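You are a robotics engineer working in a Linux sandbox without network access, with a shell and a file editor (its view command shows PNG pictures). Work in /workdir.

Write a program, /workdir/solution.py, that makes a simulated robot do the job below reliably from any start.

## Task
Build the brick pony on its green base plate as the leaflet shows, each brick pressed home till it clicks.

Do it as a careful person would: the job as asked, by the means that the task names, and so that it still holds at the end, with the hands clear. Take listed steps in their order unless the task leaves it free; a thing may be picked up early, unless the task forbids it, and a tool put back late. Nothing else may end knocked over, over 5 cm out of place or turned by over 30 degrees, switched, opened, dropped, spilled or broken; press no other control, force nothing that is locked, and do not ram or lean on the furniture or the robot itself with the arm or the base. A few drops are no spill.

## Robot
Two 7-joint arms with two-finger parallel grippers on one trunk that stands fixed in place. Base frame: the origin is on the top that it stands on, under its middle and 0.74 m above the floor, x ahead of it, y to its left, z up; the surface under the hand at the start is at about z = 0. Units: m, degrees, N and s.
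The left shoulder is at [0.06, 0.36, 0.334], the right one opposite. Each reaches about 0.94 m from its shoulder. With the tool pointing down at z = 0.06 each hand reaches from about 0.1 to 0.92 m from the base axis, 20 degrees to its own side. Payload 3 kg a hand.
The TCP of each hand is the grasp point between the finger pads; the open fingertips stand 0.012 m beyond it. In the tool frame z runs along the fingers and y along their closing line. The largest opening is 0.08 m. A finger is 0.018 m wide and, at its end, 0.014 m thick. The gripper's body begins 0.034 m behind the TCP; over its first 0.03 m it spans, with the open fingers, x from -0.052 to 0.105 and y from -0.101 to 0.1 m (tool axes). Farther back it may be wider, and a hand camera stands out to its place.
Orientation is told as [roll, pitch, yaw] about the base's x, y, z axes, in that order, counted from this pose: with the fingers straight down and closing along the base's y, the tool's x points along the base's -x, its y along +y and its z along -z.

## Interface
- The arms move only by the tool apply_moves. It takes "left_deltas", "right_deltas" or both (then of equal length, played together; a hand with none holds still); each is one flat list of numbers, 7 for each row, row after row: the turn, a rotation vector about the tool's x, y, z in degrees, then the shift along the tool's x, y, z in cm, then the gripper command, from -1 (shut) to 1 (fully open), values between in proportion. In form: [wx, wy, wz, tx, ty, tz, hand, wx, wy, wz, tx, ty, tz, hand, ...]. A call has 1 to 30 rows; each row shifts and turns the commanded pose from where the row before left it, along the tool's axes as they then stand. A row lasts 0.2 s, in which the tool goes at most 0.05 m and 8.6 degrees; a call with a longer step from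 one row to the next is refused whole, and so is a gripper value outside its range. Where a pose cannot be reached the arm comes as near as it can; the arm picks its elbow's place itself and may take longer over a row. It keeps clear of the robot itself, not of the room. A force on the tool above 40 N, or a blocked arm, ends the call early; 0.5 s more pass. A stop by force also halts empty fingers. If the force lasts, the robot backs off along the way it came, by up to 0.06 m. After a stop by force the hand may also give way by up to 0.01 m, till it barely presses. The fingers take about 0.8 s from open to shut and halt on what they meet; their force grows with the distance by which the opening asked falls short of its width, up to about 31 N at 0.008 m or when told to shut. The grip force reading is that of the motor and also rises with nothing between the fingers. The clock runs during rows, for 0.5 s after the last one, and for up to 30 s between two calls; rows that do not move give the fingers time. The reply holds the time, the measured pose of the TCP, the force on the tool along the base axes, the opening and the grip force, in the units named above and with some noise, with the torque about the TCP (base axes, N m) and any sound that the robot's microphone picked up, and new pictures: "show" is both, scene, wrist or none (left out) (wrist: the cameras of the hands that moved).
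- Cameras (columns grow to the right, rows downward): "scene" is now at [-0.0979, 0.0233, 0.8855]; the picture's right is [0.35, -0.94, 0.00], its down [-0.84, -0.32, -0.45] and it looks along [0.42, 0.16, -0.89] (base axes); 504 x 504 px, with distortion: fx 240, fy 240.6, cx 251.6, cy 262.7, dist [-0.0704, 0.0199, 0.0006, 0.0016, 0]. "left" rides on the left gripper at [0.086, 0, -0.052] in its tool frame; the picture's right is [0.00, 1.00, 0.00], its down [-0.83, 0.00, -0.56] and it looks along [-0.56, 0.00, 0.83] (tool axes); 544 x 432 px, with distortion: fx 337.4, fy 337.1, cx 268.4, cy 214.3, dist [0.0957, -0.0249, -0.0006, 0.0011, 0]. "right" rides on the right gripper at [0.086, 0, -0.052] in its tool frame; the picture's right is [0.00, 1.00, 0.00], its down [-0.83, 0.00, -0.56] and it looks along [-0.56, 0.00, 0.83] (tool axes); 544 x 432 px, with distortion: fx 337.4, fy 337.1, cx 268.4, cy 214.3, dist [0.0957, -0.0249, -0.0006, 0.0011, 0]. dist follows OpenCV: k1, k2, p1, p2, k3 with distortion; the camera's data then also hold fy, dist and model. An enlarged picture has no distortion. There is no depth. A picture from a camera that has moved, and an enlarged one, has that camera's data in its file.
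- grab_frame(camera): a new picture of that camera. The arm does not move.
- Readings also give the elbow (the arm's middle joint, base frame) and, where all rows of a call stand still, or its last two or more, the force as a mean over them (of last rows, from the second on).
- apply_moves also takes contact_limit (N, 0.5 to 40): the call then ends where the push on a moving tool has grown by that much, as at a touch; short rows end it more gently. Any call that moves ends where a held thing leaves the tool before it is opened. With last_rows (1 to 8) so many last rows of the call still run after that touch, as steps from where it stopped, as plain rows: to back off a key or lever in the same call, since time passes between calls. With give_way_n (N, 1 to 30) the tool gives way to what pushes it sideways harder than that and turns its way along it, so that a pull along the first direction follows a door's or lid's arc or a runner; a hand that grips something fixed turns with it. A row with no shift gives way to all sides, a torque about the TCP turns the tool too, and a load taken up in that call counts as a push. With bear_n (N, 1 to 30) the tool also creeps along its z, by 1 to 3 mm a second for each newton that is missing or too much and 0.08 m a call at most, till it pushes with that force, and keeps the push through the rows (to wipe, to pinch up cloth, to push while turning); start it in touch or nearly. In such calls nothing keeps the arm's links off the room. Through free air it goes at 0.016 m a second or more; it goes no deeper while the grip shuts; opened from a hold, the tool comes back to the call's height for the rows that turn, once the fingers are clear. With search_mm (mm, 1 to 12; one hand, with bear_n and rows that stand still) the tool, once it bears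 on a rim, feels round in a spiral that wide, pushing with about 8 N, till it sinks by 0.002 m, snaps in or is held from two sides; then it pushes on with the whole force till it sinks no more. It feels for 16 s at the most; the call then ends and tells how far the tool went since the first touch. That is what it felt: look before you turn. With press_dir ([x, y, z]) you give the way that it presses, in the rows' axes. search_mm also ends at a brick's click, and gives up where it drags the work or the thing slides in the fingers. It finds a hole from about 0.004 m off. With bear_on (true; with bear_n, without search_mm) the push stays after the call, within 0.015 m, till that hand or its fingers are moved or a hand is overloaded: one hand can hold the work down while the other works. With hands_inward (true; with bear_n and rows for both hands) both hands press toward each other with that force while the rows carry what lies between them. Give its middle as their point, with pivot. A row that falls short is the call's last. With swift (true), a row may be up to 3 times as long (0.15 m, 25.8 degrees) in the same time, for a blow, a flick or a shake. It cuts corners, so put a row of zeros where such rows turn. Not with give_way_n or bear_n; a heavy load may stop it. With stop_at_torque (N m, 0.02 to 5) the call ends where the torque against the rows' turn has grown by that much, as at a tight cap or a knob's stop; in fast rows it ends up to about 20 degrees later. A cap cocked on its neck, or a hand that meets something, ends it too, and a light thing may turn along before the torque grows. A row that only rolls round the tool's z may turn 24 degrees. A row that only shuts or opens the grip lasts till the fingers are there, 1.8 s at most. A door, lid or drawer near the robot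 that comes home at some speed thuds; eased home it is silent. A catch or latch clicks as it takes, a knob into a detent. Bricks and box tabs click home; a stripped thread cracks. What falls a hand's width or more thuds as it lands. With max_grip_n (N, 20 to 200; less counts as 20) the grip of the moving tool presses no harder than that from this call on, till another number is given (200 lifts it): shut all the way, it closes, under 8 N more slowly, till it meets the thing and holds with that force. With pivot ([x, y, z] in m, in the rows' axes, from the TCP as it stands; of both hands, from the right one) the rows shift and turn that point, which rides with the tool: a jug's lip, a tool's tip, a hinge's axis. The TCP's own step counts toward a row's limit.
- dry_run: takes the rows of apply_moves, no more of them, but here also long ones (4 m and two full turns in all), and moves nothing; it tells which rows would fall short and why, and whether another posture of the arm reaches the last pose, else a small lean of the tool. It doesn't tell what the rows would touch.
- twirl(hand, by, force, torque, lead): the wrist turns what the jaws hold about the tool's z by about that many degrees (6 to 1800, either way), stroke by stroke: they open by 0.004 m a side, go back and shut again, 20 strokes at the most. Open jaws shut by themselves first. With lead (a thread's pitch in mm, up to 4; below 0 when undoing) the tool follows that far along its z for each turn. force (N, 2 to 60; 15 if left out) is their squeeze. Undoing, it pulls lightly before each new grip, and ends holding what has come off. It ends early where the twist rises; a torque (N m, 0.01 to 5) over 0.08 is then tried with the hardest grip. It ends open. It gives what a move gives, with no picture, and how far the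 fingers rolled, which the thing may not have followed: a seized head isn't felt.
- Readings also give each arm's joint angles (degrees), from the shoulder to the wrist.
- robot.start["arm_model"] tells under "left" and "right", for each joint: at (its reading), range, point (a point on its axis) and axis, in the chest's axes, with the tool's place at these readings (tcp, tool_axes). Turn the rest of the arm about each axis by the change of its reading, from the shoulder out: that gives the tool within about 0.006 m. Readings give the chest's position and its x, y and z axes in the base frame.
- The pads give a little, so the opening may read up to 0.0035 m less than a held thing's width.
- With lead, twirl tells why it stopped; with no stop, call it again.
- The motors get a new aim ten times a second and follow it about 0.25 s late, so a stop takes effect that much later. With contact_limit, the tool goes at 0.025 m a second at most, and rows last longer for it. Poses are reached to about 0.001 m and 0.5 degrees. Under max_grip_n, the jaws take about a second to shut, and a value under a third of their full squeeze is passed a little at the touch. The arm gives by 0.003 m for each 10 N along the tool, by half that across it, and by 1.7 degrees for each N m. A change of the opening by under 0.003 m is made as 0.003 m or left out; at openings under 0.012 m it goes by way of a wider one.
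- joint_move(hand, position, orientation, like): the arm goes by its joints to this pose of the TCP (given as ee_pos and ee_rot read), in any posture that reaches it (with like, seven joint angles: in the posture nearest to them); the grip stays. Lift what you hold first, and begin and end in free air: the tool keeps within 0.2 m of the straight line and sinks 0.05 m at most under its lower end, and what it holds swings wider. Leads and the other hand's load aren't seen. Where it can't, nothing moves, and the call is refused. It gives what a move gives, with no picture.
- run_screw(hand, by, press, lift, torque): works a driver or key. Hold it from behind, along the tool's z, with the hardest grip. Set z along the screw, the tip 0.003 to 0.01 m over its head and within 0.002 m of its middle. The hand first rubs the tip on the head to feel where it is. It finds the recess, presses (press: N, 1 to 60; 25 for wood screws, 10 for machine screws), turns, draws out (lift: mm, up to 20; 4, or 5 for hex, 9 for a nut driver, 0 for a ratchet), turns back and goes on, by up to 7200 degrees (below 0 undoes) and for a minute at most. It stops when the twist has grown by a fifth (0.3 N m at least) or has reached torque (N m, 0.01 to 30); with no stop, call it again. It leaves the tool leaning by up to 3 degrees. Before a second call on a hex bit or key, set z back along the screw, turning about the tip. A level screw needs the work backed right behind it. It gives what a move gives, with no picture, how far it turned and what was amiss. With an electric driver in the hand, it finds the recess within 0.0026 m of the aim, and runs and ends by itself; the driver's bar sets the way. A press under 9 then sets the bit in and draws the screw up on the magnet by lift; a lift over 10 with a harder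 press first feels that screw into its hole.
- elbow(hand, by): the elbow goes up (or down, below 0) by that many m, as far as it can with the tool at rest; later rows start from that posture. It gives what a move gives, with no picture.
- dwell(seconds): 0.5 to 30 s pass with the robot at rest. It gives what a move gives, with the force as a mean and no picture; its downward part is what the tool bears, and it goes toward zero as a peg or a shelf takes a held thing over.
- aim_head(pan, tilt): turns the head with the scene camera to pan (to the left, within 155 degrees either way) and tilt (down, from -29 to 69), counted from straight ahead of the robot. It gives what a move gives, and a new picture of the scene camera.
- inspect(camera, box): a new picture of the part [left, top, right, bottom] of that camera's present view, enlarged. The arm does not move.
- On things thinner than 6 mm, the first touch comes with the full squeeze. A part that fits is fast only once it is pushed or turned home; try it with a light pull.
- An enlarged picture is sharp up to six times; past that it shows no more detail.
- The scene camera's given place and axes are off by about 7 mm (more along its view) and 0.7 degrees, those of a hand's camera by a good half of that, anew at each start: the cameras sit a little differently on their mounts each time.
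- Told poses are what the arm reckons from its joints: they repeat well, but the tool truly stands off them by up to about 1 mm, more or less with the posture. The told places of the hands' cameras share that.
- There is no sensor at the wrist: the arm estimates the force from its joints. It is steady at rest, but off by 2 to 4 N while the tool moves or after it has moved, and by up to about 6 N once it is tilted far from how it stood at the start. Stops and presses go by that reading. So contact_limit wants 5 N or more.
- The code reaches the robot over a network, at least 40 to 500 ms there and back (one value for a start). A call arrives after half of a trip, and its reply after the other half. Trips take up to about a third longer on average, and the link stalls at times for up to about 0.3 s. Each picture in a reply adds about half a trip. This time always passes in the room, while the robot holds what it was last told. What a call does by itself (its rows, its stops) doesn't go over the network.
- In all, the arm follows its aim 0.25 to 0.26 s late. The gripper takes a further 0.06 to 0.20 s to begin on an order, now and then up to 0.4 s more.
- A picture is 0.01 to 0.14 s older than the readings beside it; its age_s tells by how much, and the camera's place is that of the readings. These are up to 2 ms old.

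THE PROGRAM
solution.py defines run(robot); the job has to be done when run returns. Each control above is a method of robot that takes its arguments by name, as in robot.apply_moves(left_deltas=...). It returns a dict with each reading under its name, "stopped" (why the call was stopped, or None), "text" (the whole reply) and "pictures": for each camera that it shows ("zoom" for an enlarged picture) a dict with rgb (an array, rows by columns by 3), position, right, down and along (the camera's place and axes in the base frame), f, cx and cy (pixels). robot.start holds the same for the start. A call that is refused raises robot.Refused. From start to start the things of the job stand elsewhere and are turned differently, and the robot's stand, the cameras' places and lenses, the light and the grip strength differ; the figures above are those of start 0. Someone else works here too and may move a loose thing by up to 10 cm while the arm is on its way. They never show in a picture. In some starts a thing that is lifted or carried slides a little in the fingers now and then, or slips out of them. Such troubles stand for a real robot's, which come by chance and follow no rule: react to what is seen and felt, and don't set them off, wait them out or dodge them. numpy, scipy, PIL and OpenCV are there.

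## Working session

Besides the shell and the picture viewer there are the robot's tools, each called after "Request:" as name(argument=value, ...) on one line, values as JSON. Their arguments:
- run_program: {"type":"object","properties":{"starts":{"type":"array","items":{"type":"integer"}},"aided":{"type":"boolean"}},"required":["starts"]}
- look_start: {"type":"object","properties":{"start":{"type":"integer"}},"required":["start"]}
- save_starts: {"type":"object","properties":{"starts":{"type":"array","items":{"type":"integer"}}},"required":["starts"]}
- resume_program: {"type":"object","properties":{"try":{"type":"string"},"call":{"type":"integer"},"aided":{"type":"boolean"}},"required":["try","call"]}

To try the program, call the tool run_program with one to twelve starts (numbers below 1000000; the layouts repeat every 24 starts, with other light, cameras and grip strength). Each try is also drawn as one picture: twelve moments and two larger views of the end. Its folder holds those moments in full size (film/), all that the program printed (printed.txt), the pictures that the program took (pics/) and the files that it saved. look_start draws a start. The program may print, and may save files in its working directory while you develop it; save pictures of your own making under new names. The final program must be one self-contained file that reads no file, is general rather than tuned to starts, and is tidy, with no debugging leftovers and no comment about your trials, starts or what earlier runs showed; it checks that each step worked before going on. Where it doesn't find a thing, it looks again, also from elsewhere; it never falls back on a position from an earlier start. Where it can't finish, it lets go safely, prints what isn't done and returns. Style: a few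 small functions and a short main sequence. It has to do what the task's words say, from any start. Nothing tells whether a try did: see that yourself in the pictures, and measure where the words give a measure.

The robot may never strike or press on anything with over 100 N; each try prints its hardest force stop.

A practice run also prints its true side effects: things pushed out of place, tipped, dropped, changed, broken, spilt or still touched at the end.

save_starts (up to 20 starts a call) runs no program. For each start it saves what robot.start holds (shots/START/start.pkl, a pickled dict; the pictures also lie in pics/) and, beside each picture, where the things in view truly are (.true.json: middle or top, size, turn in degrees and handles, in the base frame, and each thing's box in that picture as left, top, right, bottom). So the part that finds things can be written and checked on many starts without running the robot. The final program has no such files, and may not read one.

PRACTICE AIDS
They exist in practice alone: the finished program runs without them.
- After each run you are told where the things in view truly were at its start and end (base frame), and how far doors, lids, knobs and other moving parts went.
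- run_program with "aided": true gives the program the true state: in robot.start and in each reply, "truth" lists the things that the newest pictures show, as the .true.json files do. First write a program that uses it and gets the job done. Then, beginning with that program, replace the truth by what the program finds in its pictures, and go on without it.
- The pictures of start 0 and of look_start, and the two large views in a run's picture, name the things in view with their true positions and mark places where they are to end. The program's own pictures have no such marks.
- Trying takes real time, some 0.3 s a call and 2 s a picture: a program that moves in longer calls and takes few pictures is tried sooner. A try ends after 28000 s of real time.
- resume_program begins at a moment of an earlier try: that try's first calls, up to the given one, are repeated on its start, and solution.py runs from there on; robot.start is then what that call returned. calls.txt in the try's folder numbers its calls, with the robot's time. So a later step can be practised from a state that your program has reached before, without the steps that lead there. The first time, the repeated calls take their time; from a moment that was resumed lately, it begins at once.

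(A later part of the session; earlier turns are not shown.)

```bash
cd /workdir && cat build.sh && wc -l p_*.py solution.py && cat p_task.py
```

```text
cat p_vision.py p_find.py p_leaf.py p_arm.py p_plan.py p_bench.py p_debug.py p_look.py p_task.py > solution.py
   152 p_arm.py
   157 p_bench.py
    15 p_debug.py
   132 p_find.py
    34 p_leaf.py
   229 p_look.py
   100 p_plan.py
   543 p_task.py
    23 p_test.py
   293 p_vision.py
  1655 solution.py
  3333 total


# ---------------------------------------------------------------- taking and setting down

# Hold is the pose of the hand from the piece; held is the pose of the piece in the hand, once the jaws have squared it.
Take = namedtuple("Take", "cost arm piece pose hold held joints opening")
# How far a hand may lean, and how far it then grips towards a piece's end.
GRIPS = [(0, 0), (15, 0), (28, 0), (38, 0), (-28, 0), (-28, -0.5), *itertools.product((46, 51, 56), (0, 0.5, 1))]


def grip_height(shape):
    return 0.018 if SHAPES[shape].height == BRICK else 0.0126


def lowest(lean):
    """How far a leaning hand reaches below its grasp point."""
    return -apply(pose(pitch=lean), [(-0.009, 0, -0.012), (0.009, 0, -0.012), (0.053, 0, 0.045), (-0.11, 0, 0.054)])[:, 2].min()


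def holds(step):
    """The poses of the hand, from the piece, in which its fingers find room where the piece goes."""
    yaws = {"peg": (90, 270), "round": range(0, 360, 30)}.get(step.shape, (0, 180))
    return np.array([pose((step.hold, 0, grip_height(step.shape)), yaw) for yaw in yaws])


def width(shape, hold):
    return np.ptp(apply(inv(hold), MODELS[shape].points)[:, 1])


def penalty(bench, arm, hand):
    """The cost of a pose of the hand that has led to trouble before, or that has the wrist behind the robot's post."""
    behind = 30 * max(0, -backed(hand, 0.2)[0, 3]) + 10 * (backed(hand, 0.2)[0, 3] < 0 > arm.sign * hand[1, 3])
    return behind + 10 * sum(other is arm and abs(hand - tried).max() < 0.03 for other, tried in bench.failed)


def direct_takes(bench, step, piece, things):
    """The ways to take a piece so that the same grip can press it into its place."""
    takes, opening = [], width(step.shape, holds(step)[0]) + 0.012
    for arm in bench.arms if piece.rest == 0 else ():
        puts = bench.plate @ step.slot @ holds(step)
        put, put_joints = bench.reach(arm, puts, back=(0.035, 0))
        ways = [(T, i) for T in alike(piece) for i in np.flatnonzero(put > 0)]
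        if ways:
            hands = np.array([T @ holds(step)[i] for T, i in ways])
            for (T, i), hand, slack, joints in zip(ways, hands, *bench.reach(arm, hands, things, opening)):
                if slack > 0.003 and not penalty(bench, arm, hand):
                    cost = norm(joints - put_joints[i]) + 0.5 * norm(joints - arm.joints) + 2 * arm.parked
                    cost += penalty(bench, arm, puts[i]) - 400 * min(slack, put[i], 0.01)
                    takes.append(Take(cost, arm, piece, T, holds(step)[i], inv(holds(step)[i]), joints, opening))
    return takes


def uprightness(shape, T):
    """1 for a piece that stands. The longest one cannot be gripped by its ends, and gets off its side only by way of an end."""
    return round(T[2, 2] - 0.6 * abs(T[2, 1]) * (shape == "2x6"), 1)


def release(piece):
    """The pose of the hand in which to let go of a held piece over the origin: one that has tumbled is tipped towards upright."""
    rest = RESTS[piece.shape][piece.rest].pose
    up = (rest @ inv(piece.pose))[2]
    now, turn = np.degrees(np.arctan2(-up[0], up[2])), 78 if abs(uprightness(piece.shape, rest)) < 0.5 else 90
    leans = [now] + [lean for lean in (now + turn, now - turn) if -35 < lean < 64]
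    lean = max(leans, key=lambda lean: uprightness(piece.shape, pose(pitch=lean) @ piece.pose))
    points = apply(pose(pitch=lean) @ piece.pose, MODELS[piece.shape].points)
    return pose(np.r_[-points.mean(0)[:2], max(lowest(lean), -points[:, 2].min())], 0, lean)


def loose_holds(piece):
    """The ways to grip a piece at all (leaning, askew or by its end), each as cost, hold and held."""
    shape, (rest, model, _) = SHAPES[piece.shape], RESTS[piece.shape][piece.rest]
    top, slope = model.points[:, 2].max(), shape.form == "slope" and piece.rest == 0
    for (lean, end), yaw in itertools.product(GRIPS, range(0, 360, 15)):
        period = 180 if slope or (shape.form == "round" and piece.rest > 1) else 90
        askew = 0 if shape.form == "round" and piece.rest < 2 else (yaw + period / 2) % period - period / 2
        height = max(lowest(lean) + 0.0006, top - 0.012 if piece.rest else grip_height(piece.shape))
        if abs(askew) <= 30 and (height < 0.016 or top > 0.012):
            along = end * (0.015 if np.ptp(apply(pose(yaw=askew - yaw), model.points)[:, 0]) > 0.028 else 0.004)
            hold, square = (inv(rest) @ pose((-0.004 * slope, 0, height), turn) @ pose((along, 0, 0), 0, lean) for turn in (yaw, yaw - askew))
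            left = release(replace(piece, pose=inv(square))) @ inv(square)
            if room(placed(hold[None], HAND), [solid(piece.shape, np.eye(4))])[0] > 0.001:
                fall = apply(left, MODELS[piece.shape].points)[:, 2].min()
                yield abs(lean) / 15 + abs(askew) / 10 + abs(end) + 200 * fall - 12 * uprightness(piece.shape, left), hold, inv(square)


def loose_takes(bench, piece, things):
    takes, ways = [], defaultdict(list)
    for cost, hold, held in loose_holds(piece):
        ways[round(width(piece.shape, hold) + 0.014, 2)].append((cost, hold, held))
    for (opening, some), arm in itertools.product(ways.items(), bench.arms):
        hands = np.array([piece.pose @ hold for _, hold, _ in some])
        for (cost, hold, held), hand, slack, joints in zip(some, hands, *bench.reach(arm, hands, things, opening)):
            if slack > 0 and opening <= 0.08:
                cost += penalty(bench, arm, hand) - 400 * min(slack, 0.01)
                takes.append(Take(cost, arm, piece, piece.pose, hold, held, joints, opening))
    return takes


def best(takes):
    return min(takes, key=lambda take: take.cost)


def colour_of(view, shape, T):
    """The colour of a piece, among those that its shape comes in. Glare can make any of them look white."""
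    seen = colour_map(view)[outline(view, shape, T) & ~blind_parts(view)]
    shares = {colour: np.mean(seen == colour) / (4 if colour == "white" else 1) for colour in KINDS if shape in KINDS[colour]}
    log("colours", {k: round(float(v), 2) for k, v in shares.items()})
    return max(shares, key=shares.get)


def approach(bench, take):
    log("pick", take.piece.colour, take.piece.shape, take.piece.rest, take.arm.side, mm(take.pose @ take.hold), "hold", mm(take.hold))
    bench.failed.append((take.arm, take.pose @ take.hold))
    take.arm.opening = take.opening
    bench.travel(take.arm, backed(take.pose @ take.hold), take.joints)


def seize(bench, take):
    """Come down on a piece, the last bit gently, then grip it and lift it."""
    arm, hand = take.arm, take.piece.pose @ take.hold
    arm.move(*(backed(hand, distance) for distance in (0.03, 0.004, 0.002, 0)), contact_limit=12)
    arm.grip(0)
    log("grip", arm.gap, mm(inv(hand) @ arm.pose), arm.force)
    bench.loose = [other for other in bench.loose if other is not take.piece]
    if not 0.003 < arm.gap < take.opening - 0.005:
        raise Trouble(f"the fingers missed the {take.piece.colour} piece")
    arm.load = replace(take.piece, pose=pose((inv(arm.pose) @ hand)[:3, 3] * [1, 0, 1]) @ take.held)
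    bench.failed.pop()
    arm.move(backed(arm.pose), stride=0.02)


def pick(bench, take):
    _, arm, piece, T, hold, *_ = take
    approach(bench, take)
    view, (rest, model, yaws) = arm.look(), RESTS[piece.shape][piece.rest]
    T, shown = track(view, model, [T @ inv(rest)], 0.012, range(-9, 10, 3) if len(yaws) > 1 else (0,))
    log("piece", T is not None and mm(rest @ inv(take.pose) @ T), "%.2f" % shown)
    if shown < (0.48 if piece.rest else 0.58):
        bench.loose.remove(piece)
        raise Trouble(f"the {piece.colour} piece is not where it was")
    colour, piece.pose, piece.colour = piece.colour, T @ rest, colour_of(view, piece.shape, T @ rest)
    if colour != piece.colour or not arm.can_follow([piece.pose @ hold]):
        raise Trouble(f"the {piece.colour} piece has to be taken another way")
    seize(bench, take)


def free_spots(bench, things):
    """Places on the table, the roomiest first."""
    spots = np.array([(x, y, 0.01) for x in np.arange(0.18, 0.47, 0.02) for y in np.arange(-0.34, 0.35, 0.02)])
    free = room(np.c_[spots, np.zeros(len(spots))][:, None], things + bench.upright + FIXTURES)
    order = np.argsort(0.1 * norm(spots - [0.33, 0, 0], axis=1) - np.minimum(free, 0.07))
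    return spots[order[free[order] > 0.035]] * [1, 1, 0]


def parking_for(bench, arm, piece, things):
    """Where the hand can put down a held piece, if possible so that it can go straight to its place from there."""
    step = next(step for step in STEPS[len(bench.done):] + STEPS if kind(step) == kind(piece))
    spots = free_spots(bench, things)
    for some, margin in ((spots[:120:2], 0.006), (spots, 0.002)):
        hands = np.array([pose(spot, arm.bearing(spot) + turn) for spot in some for turn in (0, 35, -35, 70, -70)]) @ release(piece)
        slack, joints = bench.reach(arm, hands, things, width(piece.shape, inv(piece.pose)) + 0.016)
        good = [i for i in np.flatnonzero(slack > margin) if not penalty(bench, arm, hands[i])
                and room(corners(piece.shape, hands[i] @ piece.pose)[None], things)[0] > 0.012 + margin]
        if good:
            i = next((i for i in good[:60] if direct_takes(bench, step, replace(piece, pose=hands[i] @ piece.pose), things)), good[0])
            return hands[i], joints[i]
    raise Trouble("there is no room to set a piece down")


def set_down(bench, arm, avoid=()):
    piece = arm.load
    hand, joints = parking_for(bench, arm, piece, bench.things(steps=STEPS) + list(avoid))
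    log("set down", mm(hand), "piece", mm(hand @ piece.pose))
    bench.failed.append((arm, hand))
    bench.travel(arm, backed(hand), joints)
    arm.send(arm.rows([hand]) + [STILL], contact_limit=12)
    short = norm((arm.pose - hand)[:3, 3])
    if short > 0.025:
        raise Trouble("the piece did not come down on the table")
    bench.failed.pop()
    arm.load = None
    arm.grip(arm.gap + 0.012)
    arm.move(backed(arm.pose), stride=0.02)
    if piece.score and not piece.rest and short < 0.004:
        return bench.loose.append(replace(piece, pose=level(hand @ piece.pose)))
    find_strays(bench, hand[:3, 3])
    if kind(piece) in missing(bench):
        raise Trouble(f"the {piece.colour} piece is not where it was set down")


def relay(bench, pieces, avoid=()):
    """Bring one of these pieces to a free spot from where it can be taken properly, or first a neighbour in the way."""
    near = sorted(bench.loose, key=lambda other: norm((other.pose - pieces[0].pose)[:3, 3]))
    for group in (pieces, near[1:2], near[2:3]):
        takes = [take for piece in group for take in loose_takes(bench, piece, bench.things(piece))]
        if takes:
            take = best(takes)
            pick(bench, take)
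            return set_down(bench, take.arm, avoid)
    raise Trouble(f"the {pieces[0].colour} piece is out of reach")


def stray_takes(bench, colour, shape, points):
    """The ways to grip a piece of which only the room that it takes up is known, with nothing else between the fingers."""
    things, middle = bench.things(), np.median(points[:, 2])
    ways = [(lean, rise) for lean in (0, 15, -15, 28, -28, 46) for rise in np.arange(-0.002, 0.013, 0.002) if middle + rise > lowest(lean)]
    for yaw, arm in itertools.product(range(0, 360, 15), bench.arms if ways else ()):
        low, high = np.percentile(apply(pose(yaw=-yaw), points), (2, 98), 0)
        piece = Found(colour, shape, pose(yaw=yaw) @ pose(np.r_[(low + high)[:2] / 2, low[2]]), 0)
        grips = np.array([pose((0, 0, middle - low[2] + rise), 0, lean) for lean, rise in ways])
        for opening in high[1] - low[1] + np.array([0.02, 0.012]):
            slack, joints = bench.reach(arm, piece.pose @ grips, things, opening)
            slack = np.minimum(slack, room(placed(piece.pose @ grips, fingers(0)), things))
            for (lean, rise), hold, spare, posture in zip(ways, grips, slack, joints):
                if spare > 0 and opening <= 0.08:
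                    cost = 600 * (high[1] - low[1] + rise) - 200 * (opening + min(spare, 0.004)) + abs(lean) / 15
                    yield Take(cost + penalty(bench, arm, piece.pose @ hold), arm, piece, piece.pose, hold, inv(hold), posture, opening)


def fish_out(bench, centre):
    """Find a missing piece that lies askew or on top of something near that point, and put it on the table."""
    views = list(looks_round(bench, centre, 0.17 + bench.height())) if missing(bench) else []
    for colour, shape in missing(bench) if len(views) > 1 else ():
        points = stray_points(bench, views, colour, centre)
        takes = list(stray_takes(bench, colour, shape, points)) if len(points) > 50 else []
        log("fish", colour, shape, len(views), len(points), len(points) and np.percentile(points, (2, 98), 0).ravel() * 1000, len(takes))
        if takes:
            take = best(takes)
            approach(bench, take)
            take.arm.look()  #DBG
            seize(bench, take)
            take.arm.look()  #DBG
            return set_down(bench, take.arm)


# ---------------------------------------------------------------- making room

def workable(bench, plate):
    """For each arm and each step still to do, whether that arm can press the piece home with the plate there."""
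    puts = [plate @ step.slot @ holds(step) for step in STEPS[len(bench.done):]]
    firsts = np.cumsum([0] + [len(each) for each in puts[:-1]])
    return np.array([np.maximum.reduceat(bench.reach(arm, np.concatenate(puts), back=(0.035, 0))[0], firsts) > 0.005
                     for arm in bench.arms])


def pushes(bench, shift, things):
    """The ways in which a hand can press on the bare plate and slide it by that much, as (cost, arm, pose, posture)."""
    ways = list(itertools.product((0, 15, 28, 38, 46), range(0, 360, 20), (0, -0.03, 0.03)))
    hands = np.array([bench.plate @ pose((x, 0, FLAT + STUD_H + lowest(lean) + 0.002), yaw, lean) for lean, yaw, x in ways])
    for arm in bench.arms:
        slack, joints = bench.reach(arm, hands, things)
        for part in (0.2, 0.4, 0.6, 0.8, 1):
            good = slack > 0.003
            if good.any():
                there, posture = bench.reach(arm, pose(part * shift) @ hands[good], things)
                slack[good] = np.where(abs(posture - joints[good])[:, 6] < 2, np.minimum(slack[good], there), -1)
        for (lean, _, x), hand, posture, gap in zip(ways, hands, joints, slack):
            if gap > 0.003:
                yield lean / 15 + 30 * abs(x) + penalty(bench, arm, hand) - 200 * min(gap, 0.015), arm, hand, posture


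def bear(arm, rows, force):
    """Follow these rows while pushing straight down with that force."""
    arm.send(rows, bear_n=force, press_dir=(-arm.pose[2, :3] * TO_TOOL).tolist())


def slide_plate(bench, arm, hand, joints, shift):
    log("slide", arm.side, mm(hand), shift)
    bench.failed.append((arm, hand))
    arm.opening = 0.04
    bench.travel(arm, backed(hand), joints)
    arm.move(hand)
    bear(arm, [STILL] * 5, 10)
    start, bench.plate_known = arm.pose, False
    log("bearing", mm(start), arm.force)
    bear(arm, arm.rows([pose(shift) @ start], 0.01), 10)
    log("slid", mm(arm.pose), arm.force)
    bench.plate = pose((arm.pose - start)[:3, 3] * [1, 1, 0]) @ bench.plate
    arm.shift(np.array([0, 0, 0.02]))
    find_plate(bench, hand[:3, 3], bench.arms)


def place_plate(bench):
    """If the plate lies where some piece cannot be pressed home, clear a lane and slide it out. True once it lies well."""
    if workable(bench, bench.plate).any(0).all():
        return True
    lanes = []
    for x, y in itertools.product(np.arange(0.2, 0.43, 0.03), np.arange(-0.24, 0.25, 0.03)):
        shift = np.r_[x, y, 0] - bench.plate[:3, 3]
        path = np.array([pose(part * shift) @ bench.plate for part in np.linspace(0, 1, 16)])
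        gaps = room(placed(path, corners("base", np.eye(4))), FIXTURES + bench.upright)
        if gaps.min() > min(0.01, gaps[0] - 0.002):
            lane = [solid("base", T) for T in path[1:]]
            blocking = [piece for piece in bench.loose if room(corners(piece.shape, piece.pose)[None], lane)[0] < 0.012]
            lanes.append((len(blocking) + 10 * norm(shift), shift, lane, blocking))
    for _, shift, lane, blocking in sorted(lanes, key=lambda each: each[0]):
        if workable(bench, pose(shift) @ bench.plate).all():
            ways = list(pushes(bench, shift, [solid(piece.shape, piece.pose) for piece in bench.loose if piece not in blocking]))
            if ways and blocking:
                log("lane", shift, [(p.colour, p.shape) for p in blocking])
                return relay(bench, blocking, lane)
            if ways:
                return slide_plate(bench, *min(ways, key=lambda way: way[0])[1:], shift)
    raise Trouble("the plate cannot be brought within reach")


def clear_round_plate(bench):
    """Move a piece that the growing pony would shut in. True once there is none."""
    for piece in bench.loose:
        before = max((i for i, step in enumerate(STEPS) if kind(step) == kind(piece)), default=0)
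        if before and norm((piece.pose - bench.plate)[:3, 3]) < 0.2:
            later = bench.things(piece, STEPS[:before])
            if not direct_takes(bench, STEPS[before], piece, later) and not loose_takes(bench, piece, later):
                if loose_takes(bench, piece, bench.things(piece)):
                    return relay(bench, [piece])
    return True


# ---------------------------------------------------------------- building

IN_HAND = np.array([1, 1, 1, 0.005, 0.005, 0.03])
SWUNG = np.array([1, 1, 1, 0.005, 0.1, 0.03])
ON_PONY = np.array([1, 1, 1e-4, 0.002, 0.002, 0.003])
# Where to aim, in turn, round the measured seat (hand axes).
AIMS = 0.0006 * np.array([(0, 0, 0), (0, 0, 0), (0, 1, 0), (0, -1, 0), (1, 0, 0), (-1, 0, 0), (0, 0, 0)])


def sight_held(arm, view):
    """Measure the held piece, which may have slid or swung in the fingers."""
    model, turns = MODELS[arm.load.shape], (0,) if arm.load.shape == "peg" else range(-4, 5, 2)
    slid, swung = ([arm.pose @ pose((0, 0, -0.002 * down), 0, swing) @ arm.load.pose
                    for swing in swings for down in (0, 1, -1, 2, 3, 4)] for swings in ((0,), (5, -5, 12, -12)))
    T, shown = track(view, model, slid, 0.003, turns, IN_HAND)
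    if shown < 0.66:
        other, better = track(view, model, swung, 0.004, turns, SWUNG if abs(arm.load.pose[0, 0]) > 0.7 else SWUNG[[0, 1, 2, 4, 3, 5]])
        log("swung?", other is not None and mm(inv(arm.pose) @ other @ inv(arm.load.pose)), "%.2f %.2f" % (better, shown))
        T, shown = (other, better) if better > shown + 0.1 else (T, shown)
    log("held", T is not None and mm(inv(arm.pose) @ T @ inv(arm.load.pose)), "%.2f" % shown)
    if shown < (0.4 if arm.load.shape == "peg" else 0.5):
        raise Trouble("the piece has slid too far in the fingers")
    arm.load.pose = inv(arm.pose) @ T


def sight_seat(bench, arm, view, step, lifts=(0,)):
    """The pose that the held piece is to take, from the bricks round its place, and whether the pony hangs from it."""
    pony, held = bench.pony(), MODELS[arm.load.shape].solids @ inv(arm.pose @ arm.load.pose)
    plate, shown = track(view, pony, [raised(bench.plate, lift) for lift in lifts], 0.005, (-1, 0, 1), NEARLY_FLAT, held)
    if shown < 0.55:
        log("plate", plate is not None and mm(inv(bench.plate) @ plate), "%.2f" % shown)
        bench.plate_known = False
        raise Trouble("the pony is not where it was")
    near = moved(pony, inv(step.slot))
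    seat, close = track(view, part_of(near, norm(near.points, axis=1) < 0.045), [plate @ step.slot], 0.003, (0,), ON_PONY, held)
    log("plate", mm(inv(bench.plate) @ plate), "%.2f" % shown, "near", seat is not None and mm(inv(plate @ step.slot) @ seat)[[0, 1, 5]], "%.2f" % close)
    seat, bench.plate = seat if close > 0.5 else plate @ step.slot, level(plate)
    hangs = len(lifts) > 1 and seat[2, 3] - step.slot[2, 3] > 0.0025
    return bench.plate @ step.slot if hangs else seat, hangs


def line_up(arm, goal):
    """Bring the held piece as near to a pose as the arm's finest steps allow; gives what remains."""
    for tries_left in (3, 2, 1, 0):
        piece = arm.pose @ arm.load.pose
        miss, turn = (goal - piece)[:3, 3], yaw_of(inv(piece) @ goal) * (arm.load.shape != "peg")
        if not tries_left or abs(miss).max() < 0.0006 and abs(turn) < 0.35:
            log("  miss", 3 - tries_left, miss * 1000, "%.2f" % turn, mm(inv(goal) @ piece)[3:5], arm.force)
            return miss
        arm.shift(miss.round(3), round(2 * turn) / 2)


def press(bench, arm, seat, limit):
    """Set the held piece on its studs and push, with that force at most, till it clicks. Gives how high it then stands."""
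    miss = line_up(arm, raised(seat, STUD_H + 0.002))
    push, at_rest = np.r_[(miss[:2] / 0.7).round(3), -0.004], arm.force[2]
    for _ in range(16):
        stopped = arm.shift(push)["stopped"]
        height = (inv(seat) @ arm.pose @ arm.load.pose)[2, 3]
        spare = min(limit + at_rest + 4 * (height < 0.0018), 35) - arm.force[2]
        log("  push", mm(inv(seat) @ arm.pose @ arm.load.pose), arm.force)
        if stopped or spare < 0 or height < -0.003 or bench.unclicked() < 0 and height < 0.0015:
            break
        push = np.array([0, 0, -0.002 if spare > 8 else -0.001])
    return height


def aside(step, distance):
    """A shift of a step's piece, away from the piece before it."""
    towards = inv(step.slot) @ STEPS[STEPS.index(step) - 1].slot
    return pose(-distance * np.sign(towards[:3, 3].round(3)) * [1, 1, 0] * (abs(towards[2, 3]) < 0.001))


def seat_piece(bench, arm, step):
    """Try round the step's place, a little harder each time, till the held piece has clicked or sticks there."""
    view, clicks = arm.look(), bench.sounds["click"]
    sight_held(arm, view)
    seat, _ = sight_seat(bench, arm, view, step)
    way = [raised(seat @ aside(step, 0.002), height) for height in (0.028, STUD_H + 0.003)]
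    for attempt in range(len(AIMS) + 1):
        arm.move(*np.array([raised(seat, STUD_H + 0.003)] if attempt else way) @ inv(arm.load.pose))
        seat, hangs = sight_seat(bench, arm, arm.look(), step, (0, 0.003, 0.006) if attempt else (0,))
        if hangs:
            return press(bench, arm, seat, step.force + 8)
        if attempt < len(AIMS):
            height = press(bench, arm, pose(arm.pose[:3, :3] @ AIMS[attempt]) @ seat, step.force * 1.04 ** attempt)
            if height < 0.0015 and bench.sounds["click"] > clicks:
                return
            arm.shift(np.array([0, 0, max(0, arm.force[2] - 2) * 0.0003]))
            if abs(height - STUD_H) < 0.0012:
                sight = (arm.camera - arm.load.pose)[:3, 3]
                arm.load.pose = pose(sight * (STUD_H - height) / sight[2]) @ arm.load.pose
    raise Trouble("the piece did not click")


def mount(bench, arm, step):
    bench.failed.append((arm, bench.plate @ step.slot @ inv(arm.load.pose)))
    bench.travel(arm, raised(bench.plate @ step.slot @ aside(step, 0.002), 0.032) @ inv(arm.load.pose))
    seat_piece(bench, arm, step)
    bench.failed.pop()
    bench.done.append(step)
    arm.load = None
    arm.shift(np.array([0, 0, max(0, arm.force[2] - 4) * 0.0003]))
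    log("seen", bench.unclicked(), arm.force)
    arm.grip(arm.gap + 0.01)
    arm.move(raised(arm.pose, 0.04), stride=0.02)


def build(bench, step):
    """Fetch a step's piece and press it home, or bring it nearer if that needs another grip. True once it is on."""
    if step in bench.done:
        return True
    log("=== step", len(bench.done), step.colour, step.shape)
    pieces = [piece for piece in bench.loose if kind(piece) == kind(step)]
    if not pieces:
        raise Trouble(f"no {step.colour} {step.shape} is to be seen")
    note_leaflet(bench, scene_picture(bench), bench.leaflet)
    pieces = sorted(pieces, key=lambda piece: piece.score)[surplus(bench)[kind(step)]:]
    pieces = [piece for piece in pieces if piece.score > 0.4 * pieces[-1].score]
    takes = [take for piece in pieces for take in direct_takes(bench, step, piece, bench.things(piece))]
    if not takes:
        return relay(bench, pieces)
    take = best(takes)
    pick(bench, take)
    mount(bench, take.arm, step)
    return True


def press_again(bench, step):
    """Press with shut fingers on whatever stands over a step's piece."""
    spot = apply(step.slot, (step.hold, 0, 0))
    points = bench.pony().points
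    top = points[(abs(points - spot)[:, :2] < (0.009, 0.014)).all(1), 2].max() + 0.005
    hands = np.array([bench.plate @ pose((*spot[:2], top + lowest(lean)), yaw, lean) for lean in (0, -12, 12) for yaw in (0, 180)])
    ways = [(i // 2 + 2 * arm.parked + penalty(bench, arm, hands[i]), arm, hands[i], joints) for arm in bench.arms
            for i, (slack, joints) in enumerate(zip(*bench.reach(arm, hands, bench.things(), 0, (0.03, 0)))) if slack > 0]
    log("again", STEPS.index(step), len(ways), bench.unclicked())
    if ways:
        _, arm, hand, joints = min(ways, key=lambda way: way[0])
        arm.opening = 0
        bench.travel(arm, backed(hand, 0.03), joints)
        arm.move(hand)
        bear(arm, [STILL] * 10, min(step.force, 30))
        log("borne", mm(inv(hand) @ arm.pose), arm.force, bench.unclicked())
        arm.shift(np.array([0, 0, 0.015]))
        arm.move(raised(hand, 0.035))


def mend(bench):
    """If a joint has been heard to pop, press on the last piece and on each leg till it clicks again."""
    for step in bench.done[-1:] + [leg for leg in LEGS if leg in bench.done]:
        if bench.unclicked() > 0:
            press_again(bench, step)
    return True


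def check_pony(bench):
    mend(bench)
    if bench.unclicked() > 0:
        print("Not done: a joint has not clicked")
    if not any(note_plate(bench, view) for view in itertools.islice(close_looks(bench, bench.plate[:3, 3], 0.26), 2)):
        print("Not done: the pony does not look as the leaflet shows it")
    return True


def recover(bench):
    """Back off, put down what is still held, and find what has gone missing."""
    arm = min(bench.arms, key=lambda arm: arm.parked)
    near = arm.pose[:3, 3]
    arm.send([STILL] * 3)
    if not arm.load:
        arm.grip(arm.gap + 0.012)
    arm.send(arm.rows([backed(arm.pose, 0.04 * (near[2] < 0.22))], 0.02) + [STILL])
    arm.look()  #DBG
    if arm.load and not bench.plate_known:
        find_plate(bench, near, [arm])
    if arm.load:
        set_down(bench, arm)
    if bench.plate is not None:
        find_strays(bench, near)
        find_plate(bench, near, bench.arms)
        fish_out(bench, bench.plate[:3, 3])
        find_pieces(bench, far_looks(bench, near, bench.arms))
        fish_out(bench, near * [1, 1, 0])


def persist(bench, job, *arguments):
    """Go on with a job till it is done, recovering from what goes wrong on the way."""
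    trouble, troubles = None, 0
    for _ in range(20):
        try:
            if trouble:
                recover(bench)
            if job(bench, *arguments):
                return
            trouble = None
        except (Trouble, bench.robot.Refused) as error:
            log("TROUBLE", error)
            trouble, troubles = error, troubles + 1
            if troubles == 5: raise  #DBG
            if troubles == 8:
                raise
    raise Trouble("the pieces could not be brought into a good position")


def run(robot):
    bench = Bench(robot)
    BENCH.append(bench)  #DBG
    try:
        persist(bench, survey)
        persist(bench, place_plate)
        persist(bench, clear_round_plate)
        for step in STEPS:
            persist(bench, build, step)
            persist(bench, mend)
        persist(bench, check_pony)
    except (Trouble, robot.Refused) as trouble:
        print(f"Not done: the last {len(STEPS) - len(bench.done)} pieces, because {trouble}")
    for arm in bench.arms:
        with contextlib.suppress(Trouble, robot.Refused):
            if arm.load:
                set_down(bench, arm)
            if not arm.parked:
                bench.park(arm)
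    print("done", len(bench.done), bench.unclicked(), "." * 1200)  #DBG
```

```bash
cd /workdir && cat p_arm.py p_look.py p_debug.py
```

```text
# ---------------------------------------------------------------- the arms
# A hand's frame is the one its readings tell: z runs up the fingers, y across them, and the camera rides at -x.

TO_TOOL = np.array([-1, 1, -1])
STILL = [0.0] * 6


class Trouble(Exception):
    """Something did not go as planned; the step is planned anew."""


def row(change):
    return [*np.degrees(change[3:]) * TO_TOOL, *change[:3] * 100 * TO_TOOL]


class Chain:
    """The kinematics of one arm, for many postures at once."""

    def __init__(self, start, side):
        model = start["arm_model"][side]
        axes, chest = np.array(start["chest axes"]), np.array(start["chest position"])
        self.zero, self.limits = np.radians(model["at"]), np.radians(model["range"]).T
        self.points, self.axes = model["point"] @ axes + chest, model["axis"] @ axes
        self.hand = pose(model["tcp"] @ axes + chest)
        self.hand[:3, :3] = Rotation.from_matrix((model["tool_axes"] @ axes).T * TO_TOOL).as_matrix()

    def forward(self, joints):
        """The hand's poses, and a point on each joint's axis with that axis."""
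        R, shift, points, axes = np.eye(3)[None], np.zeros((len(joints), 3)), [], []
        for point, axis, turn in zip(self.points, self.axes, (joints - self.zero).T[..., None, None]):
            points.append(R @ point + shift)
            cross = np.cross(np.eye(3), axis / norm(axis))
            R = R @ (np.eye(3) + np.sin(turn) * cross + (1 - np.cos(turn)) * (cross @ cross))
            axes.append(R @ axis)
            shift = points[-1] - R @ point
        hands = np.tile(np.eye(4), (len(joints), 1, 1))
        hands[:, :3, :3], hands[:, :3, 3] = R, shift
        return hands @ self.hand, np.stack(points, 1), np.stack(axes, 1)

    def solve(self, goals, joints, rounds=20):
        """Postures near these that bring the hand to the goals, and by how much each misses."""
        for _ in range(rounds):
            hands, points, axes = self.forward(joints)
            turn = np.cross(hands[:, :3, :3], goals[..., :3, :3], axis=-2).sum(-1) / 2
            miss = np.c_[goals[..., :3, 3] - hands[:, :3, 3], 0.3 * turn]
            J = np.concatenate([np.cross(axes, hands[:, None, :3, 3] - points), 0.3 * axes], 2)
            step = (J @ np.linalg.solve(J.transpose(0, 2, 1) @ J + 1e-4 * np.eye(6), miss[..., None]))[..., 0]
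            joints = np.clip(joints + step / np.maximum(1, abs(step).max(1, keepdims=True) / 0.4),
                             self.limits[0] + 0.08, self.limits[1] - 0.08)
        return joints, abs(hands - goals).max((1, 2))


class Arm:
    def __init__(self, robot, side, sounds):
        self.robot, self.side, self.sounds, self.chain = robot, side, sounds, Chain(robot.start, side)
        self.sign = 1 if side == "left" else -1
        self.read(robot.start)
        self.opening, self.load, self.parked, self.way_back = self.gap, None, False, []
        self.camera = inv(self.pose) @ camera_of(robot.start["pictures"][side])

    def read(self, reply):
        told = {key[len(self.side) + 1:]: value for key, value in reply.items() if key.startswith(self.side)}
        self.pose, self.joints = pose(told["ee_pos"], *told["ee_rot"][::-1]), np.radians(told["joint angles"])
        self.gap, self.force = told["finger_gap"], np.array(told.get("mean force", told["force"]))
        self.t = reply["t"]  #DBG
        return self.listen(reply)

    def listen(self, reply):
        self.sounds.update(re.findall("click|pop", "".join(re.findall("heard:.*", reply["text"]))))
        if reply.get("stopped") or "heard" in reply["text"]: log("told", extra(reply))
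        return reply

    def bearing(self, points):
        """The direction from the shoulder, in degrees."""
        x, y, _ = (points - self.chain.points[0]).T
        return np.degrees(np.arctan2(y, x))

    def natural(self, hands, swing=0):
        """Rough postures for these poses of the hand, with the elbow up or swung to a side."""
        bearing = self.bearing(hands[:, :3, 3] + 0.2 * hands[:, :3, 2])
        yaw = np.degrees(np.arctan2(-hands[:, 0, 1], hands[:, 1, 1]))
        joints = np.tile([swing, 25.0, -swing, 130, 0, 30, 0], (len(hands), 1))
        joints[:, 0] -= self.sign * bearing
        joints[:, 6] = (self.sign * (yaw - bearing) + 225) % 360 - 225
        return np.radians(joints)

    def rows(self, way, stride=0.04):
        """The rows that lead from the present pose through these poses. Near the table the hand sinks slowly."""
        rows = []
        for start, goal in zip([self.pose] + list(way), way):
            change = twist(inv(start) @ goal)
            sink = (start[2, 3] - goal[2, 3]) * (goal[2, 3] < 0.24)
            count = int(np.ceil(max(1, norm(change[:3]) / stride, np.degrees(norm(change[3:])) / 8, sink / 0.009)))
            rows += [row(twist(inv(nudge(change * i / count)) @ nudge(change * (i + 1) / count))) for i in range(count)]
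        return rows

    def deltas(self, rows):
        return {self.side + "_deltas": [float(value) for each in rows for value in [*each, min(self.opening / 0.04 - 1, 1)]]}

    def send(self, rows, **options):
        for first in range(0, len(rows), 30):
            reply = self.read(self.robot.apply_moves(**self.deltas(rows[first:first + 30]), **options))
            if self.load and (self.gap < 0.003 or "left the tool" in str(reply["stopped"])):
                self.load = None
                raise Trouble("the piece has slipped out of the fingers")
            if reply["stopped"]:
                break
        return reply

    def can_follow(self, way):
        rows = [row(twist(inv(a) @ b)) for a, b in zip([self.pose] + list(way), way)]
        text = self.listen(self.robot.dry_run(**self.deltas(rows)))["text"]
        if "fall short" in text: log("dry", text[:250])
        return "fall short" not in text

    def move(self, *way, stride=0.04, **options):
        """Go through these poses and come to rest at the last."""
        for poses in (way, way[-1:], way[-1:]):
            stopped = self.send(self.rows(poses, stride) + [STILL], **options)["stopped"]
            miss = twist(inv(self.pose) @ way[-1])
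            if norm(miss[:3]) < 0.003 and norm(miss[3:]) < 0.02:
                return
            log("short", mm(inv(self.pose) @ way[-1]), self.force, np.degrees(self.joints).round())
            if stopped:
                break
        raise Trouble(f"the {self.side} hand did not get to its place: {stopped}")

    def shift(self, offset, turn=0.0):
        """Shift the hand's aim along the base axes and turn it about the upright, leaving its tilt alone."""
        return self.send([row(np.r_[offset @ self.pose[:3, :3], np.radians(turn) * self.pose[2, :3]]), STILL])

    def raise_elbow(self, joints):
        """Bring an elbow that has drifted to a side back up to where that posture has it."""
        wanted, actual = self.chain.forward(np.array([joints, self.joints]))[1][:, 3, 2]
        if wanted - actual > 0.008:
            before = np.degrees(self.joints), self.pose, self.t  #DBG
            self.read(self.robot.elbow(hand=self.side, by=wanted - actual))
            log("elbow", "%.3f" % (wanted - actual), before[0][:3], np.degrees(self.joints)[:3], np.degrees(joints)[:3], mm(inv(before[1]) @ self.pose)[:3], "%.1f" % (self.t - before[2]))

    def grip(self, opening):
        self.opening = opening
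        if self.send([STILL])["stopped"]:
            self.send([STILL])

    def look(self):
        picture, = self.listen(self.robot.grab_frame(camera=self.side))["pictures"].values()
        parts = [prism(np.array([0, sign * (self.gap / 2 + y), z]), 0.0105, half, height) @ inv(self.pose)
                 for sign in (-1, 1) for y, z, half, height in ((0.0075, -0.013, 0.0075, 0.022), (0.018, 0.005, 0.012, 0.035))]
        keep(picture, self)  #DBG
        return View(picture, self.pose @ self.camera, parts)


# ---------------------------------------------------------------- looking

# Where each hand looks from: bearing, distance from its shoulder and lean, for the left arm.
OUTLOOKS = ((80, 0.31, 38), (32, 0.38, 36), (-8, 0.32, 40), (-36, 0.49, 34), (-66, 0.34, 38))


def within_reach(bench, arm, hands):
    """Of these poses, those that the open hand can take, each as (arm, pose, posture)."""
    slack, joints = bench.reach(arm, np.array(hands), bench.things(), 0.08, (0,))
    return [(arm, hand, posture) for hand, posture, spare in zip(hands, joints, slack) if spare > 0.004]


def outlooks(bench, arm, attempt):
    """Poses from which a hand's camera sees its half of the table; each attempt has others."""
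    turn, back = ((0, 0), (-18, 0.03), (16, -0.02), (-8, -0.04), (7, 0.06))[attempt]
    foot = arm.chain.points[0] * [1, 1, 0]
    return within_reach(bench, arm, [pose(foot, arm.sign * (bearing + turn)) @ pose((distance - back, 0, 0.27), 0, lean + 100 * back)
                                     for bearing, distance, lean in OUTLOOKS])


def looks(bench, outlooks):
    """The views from these outlooks, one after the other, but for those that the arm does not get to."""
    for arm, hand, joints in outlooks:
        with contextlib.suppress(Trouble):
            bench.travel(arm, hand, joints)
            yield arm.look()


def close_looks(bench, point, distance, arms=None):
    for arm in sorted(arms or bench.arms, key=lambda arm: arm.parked):
        hands = [pose(point, arm.bearing(point) + turn, lean) @ pose((-0.025, 0, distance))
                 for lean in (15, 30, 45, 0) for turn in (0, 60, -60)]
        yield from looks(bench, within_reach(bench, arm, hands)[:2])


def looks_round(bench, point, distance):
    for turn in range(0, 360, 60):
        hands = [pose(point, turn, lean) @ pose((-0.025, 0, distance)) for lean in (-18, -6, 6, 20)]
        arms = sorted(bench.arms, key=lambda arm: arm.parked)
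        yield from looks(bench, [outlook for arm in arms for outlook in within_reach(bench, arm, hands)][:1])


def far_looks(bench, near, arms, first=0):
    """Views of the whole table, over and over from other places, beginning near that point."""
    for attempt in range(first, 5):
        ahead = [outlook for arm in arms for outlook in outlooks(bench, arm, attempt)]
        yield from looks(bench, sorted(ahead, key=lambda outlook: (outlook[0].parked, norm(outlook[1][:2, 3] - near[:2]))))


def overlap(a, b):
    return min(room(corners(one.shape, one.pose)[None], [solid(two.shape, two.pose)])[0] for one, two in ((a, b), (b, a))) < -0.002


def merged(pieces):
    """Of sightings that cover each other, the best."""
    kept = []
    for piece in sorted(pieces, key=lambda piece: -piece.score):
        if not any(overlap(piece, other) for other in kept):
            kept.append(piece)
    return kept


def alike(piece):
    """The poses that a piece cannot be told from."""
    return [piece.pose @ pose(yaw=turn) for turn in range(0, 360, 30 if piece.shape == "peg" else symmetry(SHAPES[piece.shape]))]


def level(T):
    return pose(T[:3, 3] * [1, 1, 0], yaw_of(T))


def calibrate(arm, views):
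    """Find how the hand's camera sits on its mount from where it shows the finger pads, and put the views right."""
    guesses, fits = [pose((0, 0, 0.002 * z)) for z in (0, 1, -1, 2, -2, 3, -3, 4, -4)], []
    for view in views:
        in_hand = copy.copy(view)
        in_hand.camera, in_hand.blockers = arm.camera, []
        fits.append(track(in_hand, pads_model(arm.gap), guesses, 0.012, slack=np.repeat([1, 0.002], 3)))
    log("pads", arm.side, [(mm(T), round(float(shown), 2)) for T, shown in fits if T is not None])
    fits = [twist(T) for T, shown in fits if shown > 0.6]
    if not fits:
        raise Trouble(f"the {arm.side} camera does not show its fingers")
    told, arm.camera = arm.camera, inv(nudge(np.median(fits, 0))) @ arm.camera
    for view in views:
        view.camera = view.camera @ inv(told) @ arm.camera


def kind(piece):
    return piece.colour, piece.shape


def missing(bench):
    """The kinds of the pieces still to be built in whose place is not known."""
    return Counter(map(kind, STEPS[len(bench.done):])) - Counter(map(kind, bench.loose))


def surplus(bench):
    return Counter(map(kind, bench.loose)) - Counter(map(kind, STEPS[len(bench.done):]))


def note_plate(bench, view):
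    """Take the plate's pose from a view, if it shows; of its two ways round, the one that the pony has."""
    for ways in plate_guesses(view):
        if bench.plate is not None:
            ways.sort(key=lambda T: abs(yaw_of(inv(bench.plate) @ T)))
        same, flipped = (track(view, bench.pony(), [T], 0.026, range(-8, 9, 2), NEARLY_FLAT) for T in ways)
        T, shown = flipped if flipped[1] > same[1] + 0.04 and bench.done else same
        log("plate seen", T is not None and mm(T), same[1], flipped[1])
        if shown > 0.45:
            bench.plate, bench.plate_known = level(T), True
            return True


def backdrop(bench, view):
    """The pixels that may show a leaflet or the wall."""
    return covered(view, [planes - [0, 0, 0, 0.008] for planes in bench.upright])


def note(bench, view):
    """Take what a view shows into what is known. Gives the pieces that are new."""
    if not bench.plate_known:
        note_plate(bench, view)
    view.blockers += bench.things()[len(bench.loose):]
    seen = detect(view, bench.upset, backdrop(bench, view))
    seen = [piece for piece in seen if room(corners(piece.shape, piece.pose)[None], FIXTURES)[0] > -0.012]
    known, bench.loose = bench.loose, merged(bench.loose + seen)
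    return [piece for piece in bench.loose if not any(overlap(piece, other) for other in known)]


def confirm(bench, piece):
    """Replace a sighting by what shows in its place from near by."""
    for view in itertools.islice(close_looks(bench, piece.pose[:3, 3], 0.1), 2):
        bench.loose = [other for other in bench.loose if not overlap(piece, other)]
        note(bench, view)
        bench.loose = [other for other in bench.loose if other.score > 5 or other.rest or not overlap(piece, other)]
        if any(overlap(piece, other) for other in bench.loose):
            return


def find_pieces(bench, views):
    """Have a close look at the kinds that seem too many; then go through these views till no piece is missing."""
    for piece in sorted(bench.loose, key=lambda piece: piece.score):
        if piece in bench.loose and kind(piece) in surplus(bench):
            log("surplus", kind(piece), mm(piece.pose), int(piece.score))
            confirm(bench, piece)
    for view in views if missing(bench) else ():
        log("missing", dict(missing(bench)))
        for piece in note(bench, view):
            log("  found", piece.colour, piece.shape, piece.rest, mm(piece.pose), int(piece.score))
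            confirm(bench, piece)
            log("  confirmed", [(p.colour, p.shape, p.rest, int(p.score)) for p in bench.loose if overlap(p, piece)])
        if not missing(bench):
            return


def find_strays(bench, near):
    """Look round that point for pieces that have fallen or been moved."""
    bench.upset |= set(missing(bench))
    find_pieces(bench, itertools.islice(close_looks(bench, near * [1, 1, 0], 0.2), 2))


def colour_votes(bench, view, colour):
    """For each pixel: 1 where that colour shows and nothing known explains it, -3 where the bare plate or table shows."""
    colours, plate = colour_map(view), outline(view, "base", bench.plate)
    known = backdrop(bench, view) | covered(view, view.blockers + FIXTURES)
    known |= np.any([outline(view, *part) for part in bench.parts() if part[0] != "base"], 0)
    bare = ndimage.binary_erosion((colours == "green") | (colours == "wood") & ~plate)
    return ((colours == colour) & ~ndimage.binary_dilation(known, iterations=3)) - 3.0 * bare


def stray_points(bench, views, colour, centre):
    """The points of the biggest lump round a centre that shows in that colour from several sides and is no known piece."""
    grid = centre + np.moveaxis(np.mgrid[-0.14:0.14:0.003, -0.14:0.14:0.003, 0.002:bench.height() + 0.06:0.003], 0, -1)
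    votes = np.array([ndimage.map_coordinates(colour_votes(bench, view, colour), view.project(grid).T[::-1], order=0).T for view in views])
    likely, total = (votes > 0).sum(0) > 1, np.zeros(grid.shape[:3])
    likely[likely] = room(np.insert(grid[likely], 3, 0, 1)[:, None], bench.upright + FIXTURES) > 0.015
    for view, vote in zip(views, votes):
        total[likely] += vote[likely] * in_sight(grid[likely], view.camera[:3, 3], view.blockers + bench.things())
    lumps, _ = ndimage.label(total >= 2)
    return grid[lumps == 1 + np.bincount(lumps.ravel(), total.ravel() ** 3, 2)[1:].argmax()]


def find_plate(bench, near, arms):
    """Look for the plate where it was, and else all over the table; take its exact pose from near by."""
    def shows(views):
        return any(note_plate(bench, view) for view in views)

    distance = 0.11 + bench.height()
    if bench.plate is None or not shows(close_looks(bench, bench.plate[:3, 3], distance, arms)):
        if not (bench.plate_known or shows(far_looks(bench, near, arms))):
            raise Trouble("the base plate is nowhere to be seen")
        shows(close_looks(bench, bench.plate[:3, 3], distance, arms))


def scene_picture(bench):
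    picture, = bench.robot.inspect(camera="scene", box=[100, 110, 404, 414])["pictures"].values()
    keep(picture)  #DBG
    return picture


def note_leaflet(bench, picture, known=None):
    unprinted = dict(picture, rgb=cv2.morphologyEx(picture["rgb"], cv2.MORPH_CLOSE, np.ones((5, 5))))
    bench.leaflet = find_leaflet(View(unprinted, bench.scene_error @ camera_of(picture), faintest=0.04), known)
    if bench.leaflet is not known: log("LEAFLET", mm(bench.leaflet))


def survey(bench):
    """Find the leaflet, the plate and the loose pieces, and how the three cameras truly sit."""
    for arm in bench.arms:
        bench.park(arm)
    bench.robot.aim_head(pan=0, tilt=58)
    picture, middle = scene_picture(bench), pose((0.3, 0, 0))
    note_leaflet(bench, picture)
    for arm in bench.arms:
        views = list(looks(bench, outlooks(bench, arm, 0)))
        calibrate(arm, views)
        for view in views:
            note(bench, view)
    find_plate(bench, middle[:3, 3], bench.arms)
    find_pieces(bench, far_looks(bench, middle[:3, 3], bench.arms, 1))
    log("loose", len(bench.loose), [(p.colour, p.shape, int(p.score)) for p in bench.loose])
    spread = joined([moved(MODELS[shape], inv(middle) @ T) for shape, T in bench.parts()])
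    guesses = [raised(middle, height) for height in (0, -0.012, 0.012, -0.024, 0.024)]
    seen, _ = track(View(picture, camera_of(picture)), spread, guesses, 0.032, np.arange(-1.5, 2, 0.5), np.array([1, 1, 0.02, 0.02, 0.02, 1]))
    bench.scene_error = middle @ inv(seen)
    note_leaflet(bench, picture)
    return True


import pickle, time
np.set_printoptions(suppress=True, linewidth=170, precision=2)
KEPT, BENCH = [], []
def mm(T): return np.r_[T[:3, 3] * 1000, Rotation.from_matrix(T[:3, :3]).as_euler('xyz', degrees=True)]
def log(*a): print("[%d %.0f]" % (len(KEPT), max(a.t for a in BENCH[0].arms) if BENCH else 0), *a, flush=True)
def keep(picture, arm=None):
    b = BENCH[0] if BENCH else None
    KEPT.append(1)
    d = dict(picture=picture)
    if arm: d.update(side=arm.side, pose=arm.pose, gap=arm.gap, camera=arm.camera, load=arm.load and (arm.load.shape, arm.load.pose))
    if b: d.update(plate=b.plate, done=[STEPS.index(s) for s in b.done], loose=[(p.colour, p.shape, p.pose, p.score) for p in b.loose], leaflet=b.leaflet)
    pickle.dump(d, open("k%03d.pkl" % len(KEPT), "wb"))
def extra(r): return [l for l in r['text'].split('\n') if not l.startswith(('t:', 'left_', 'right_', 'chest', 'head', 'left joints', 'right joints', 'stops so'))]
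```

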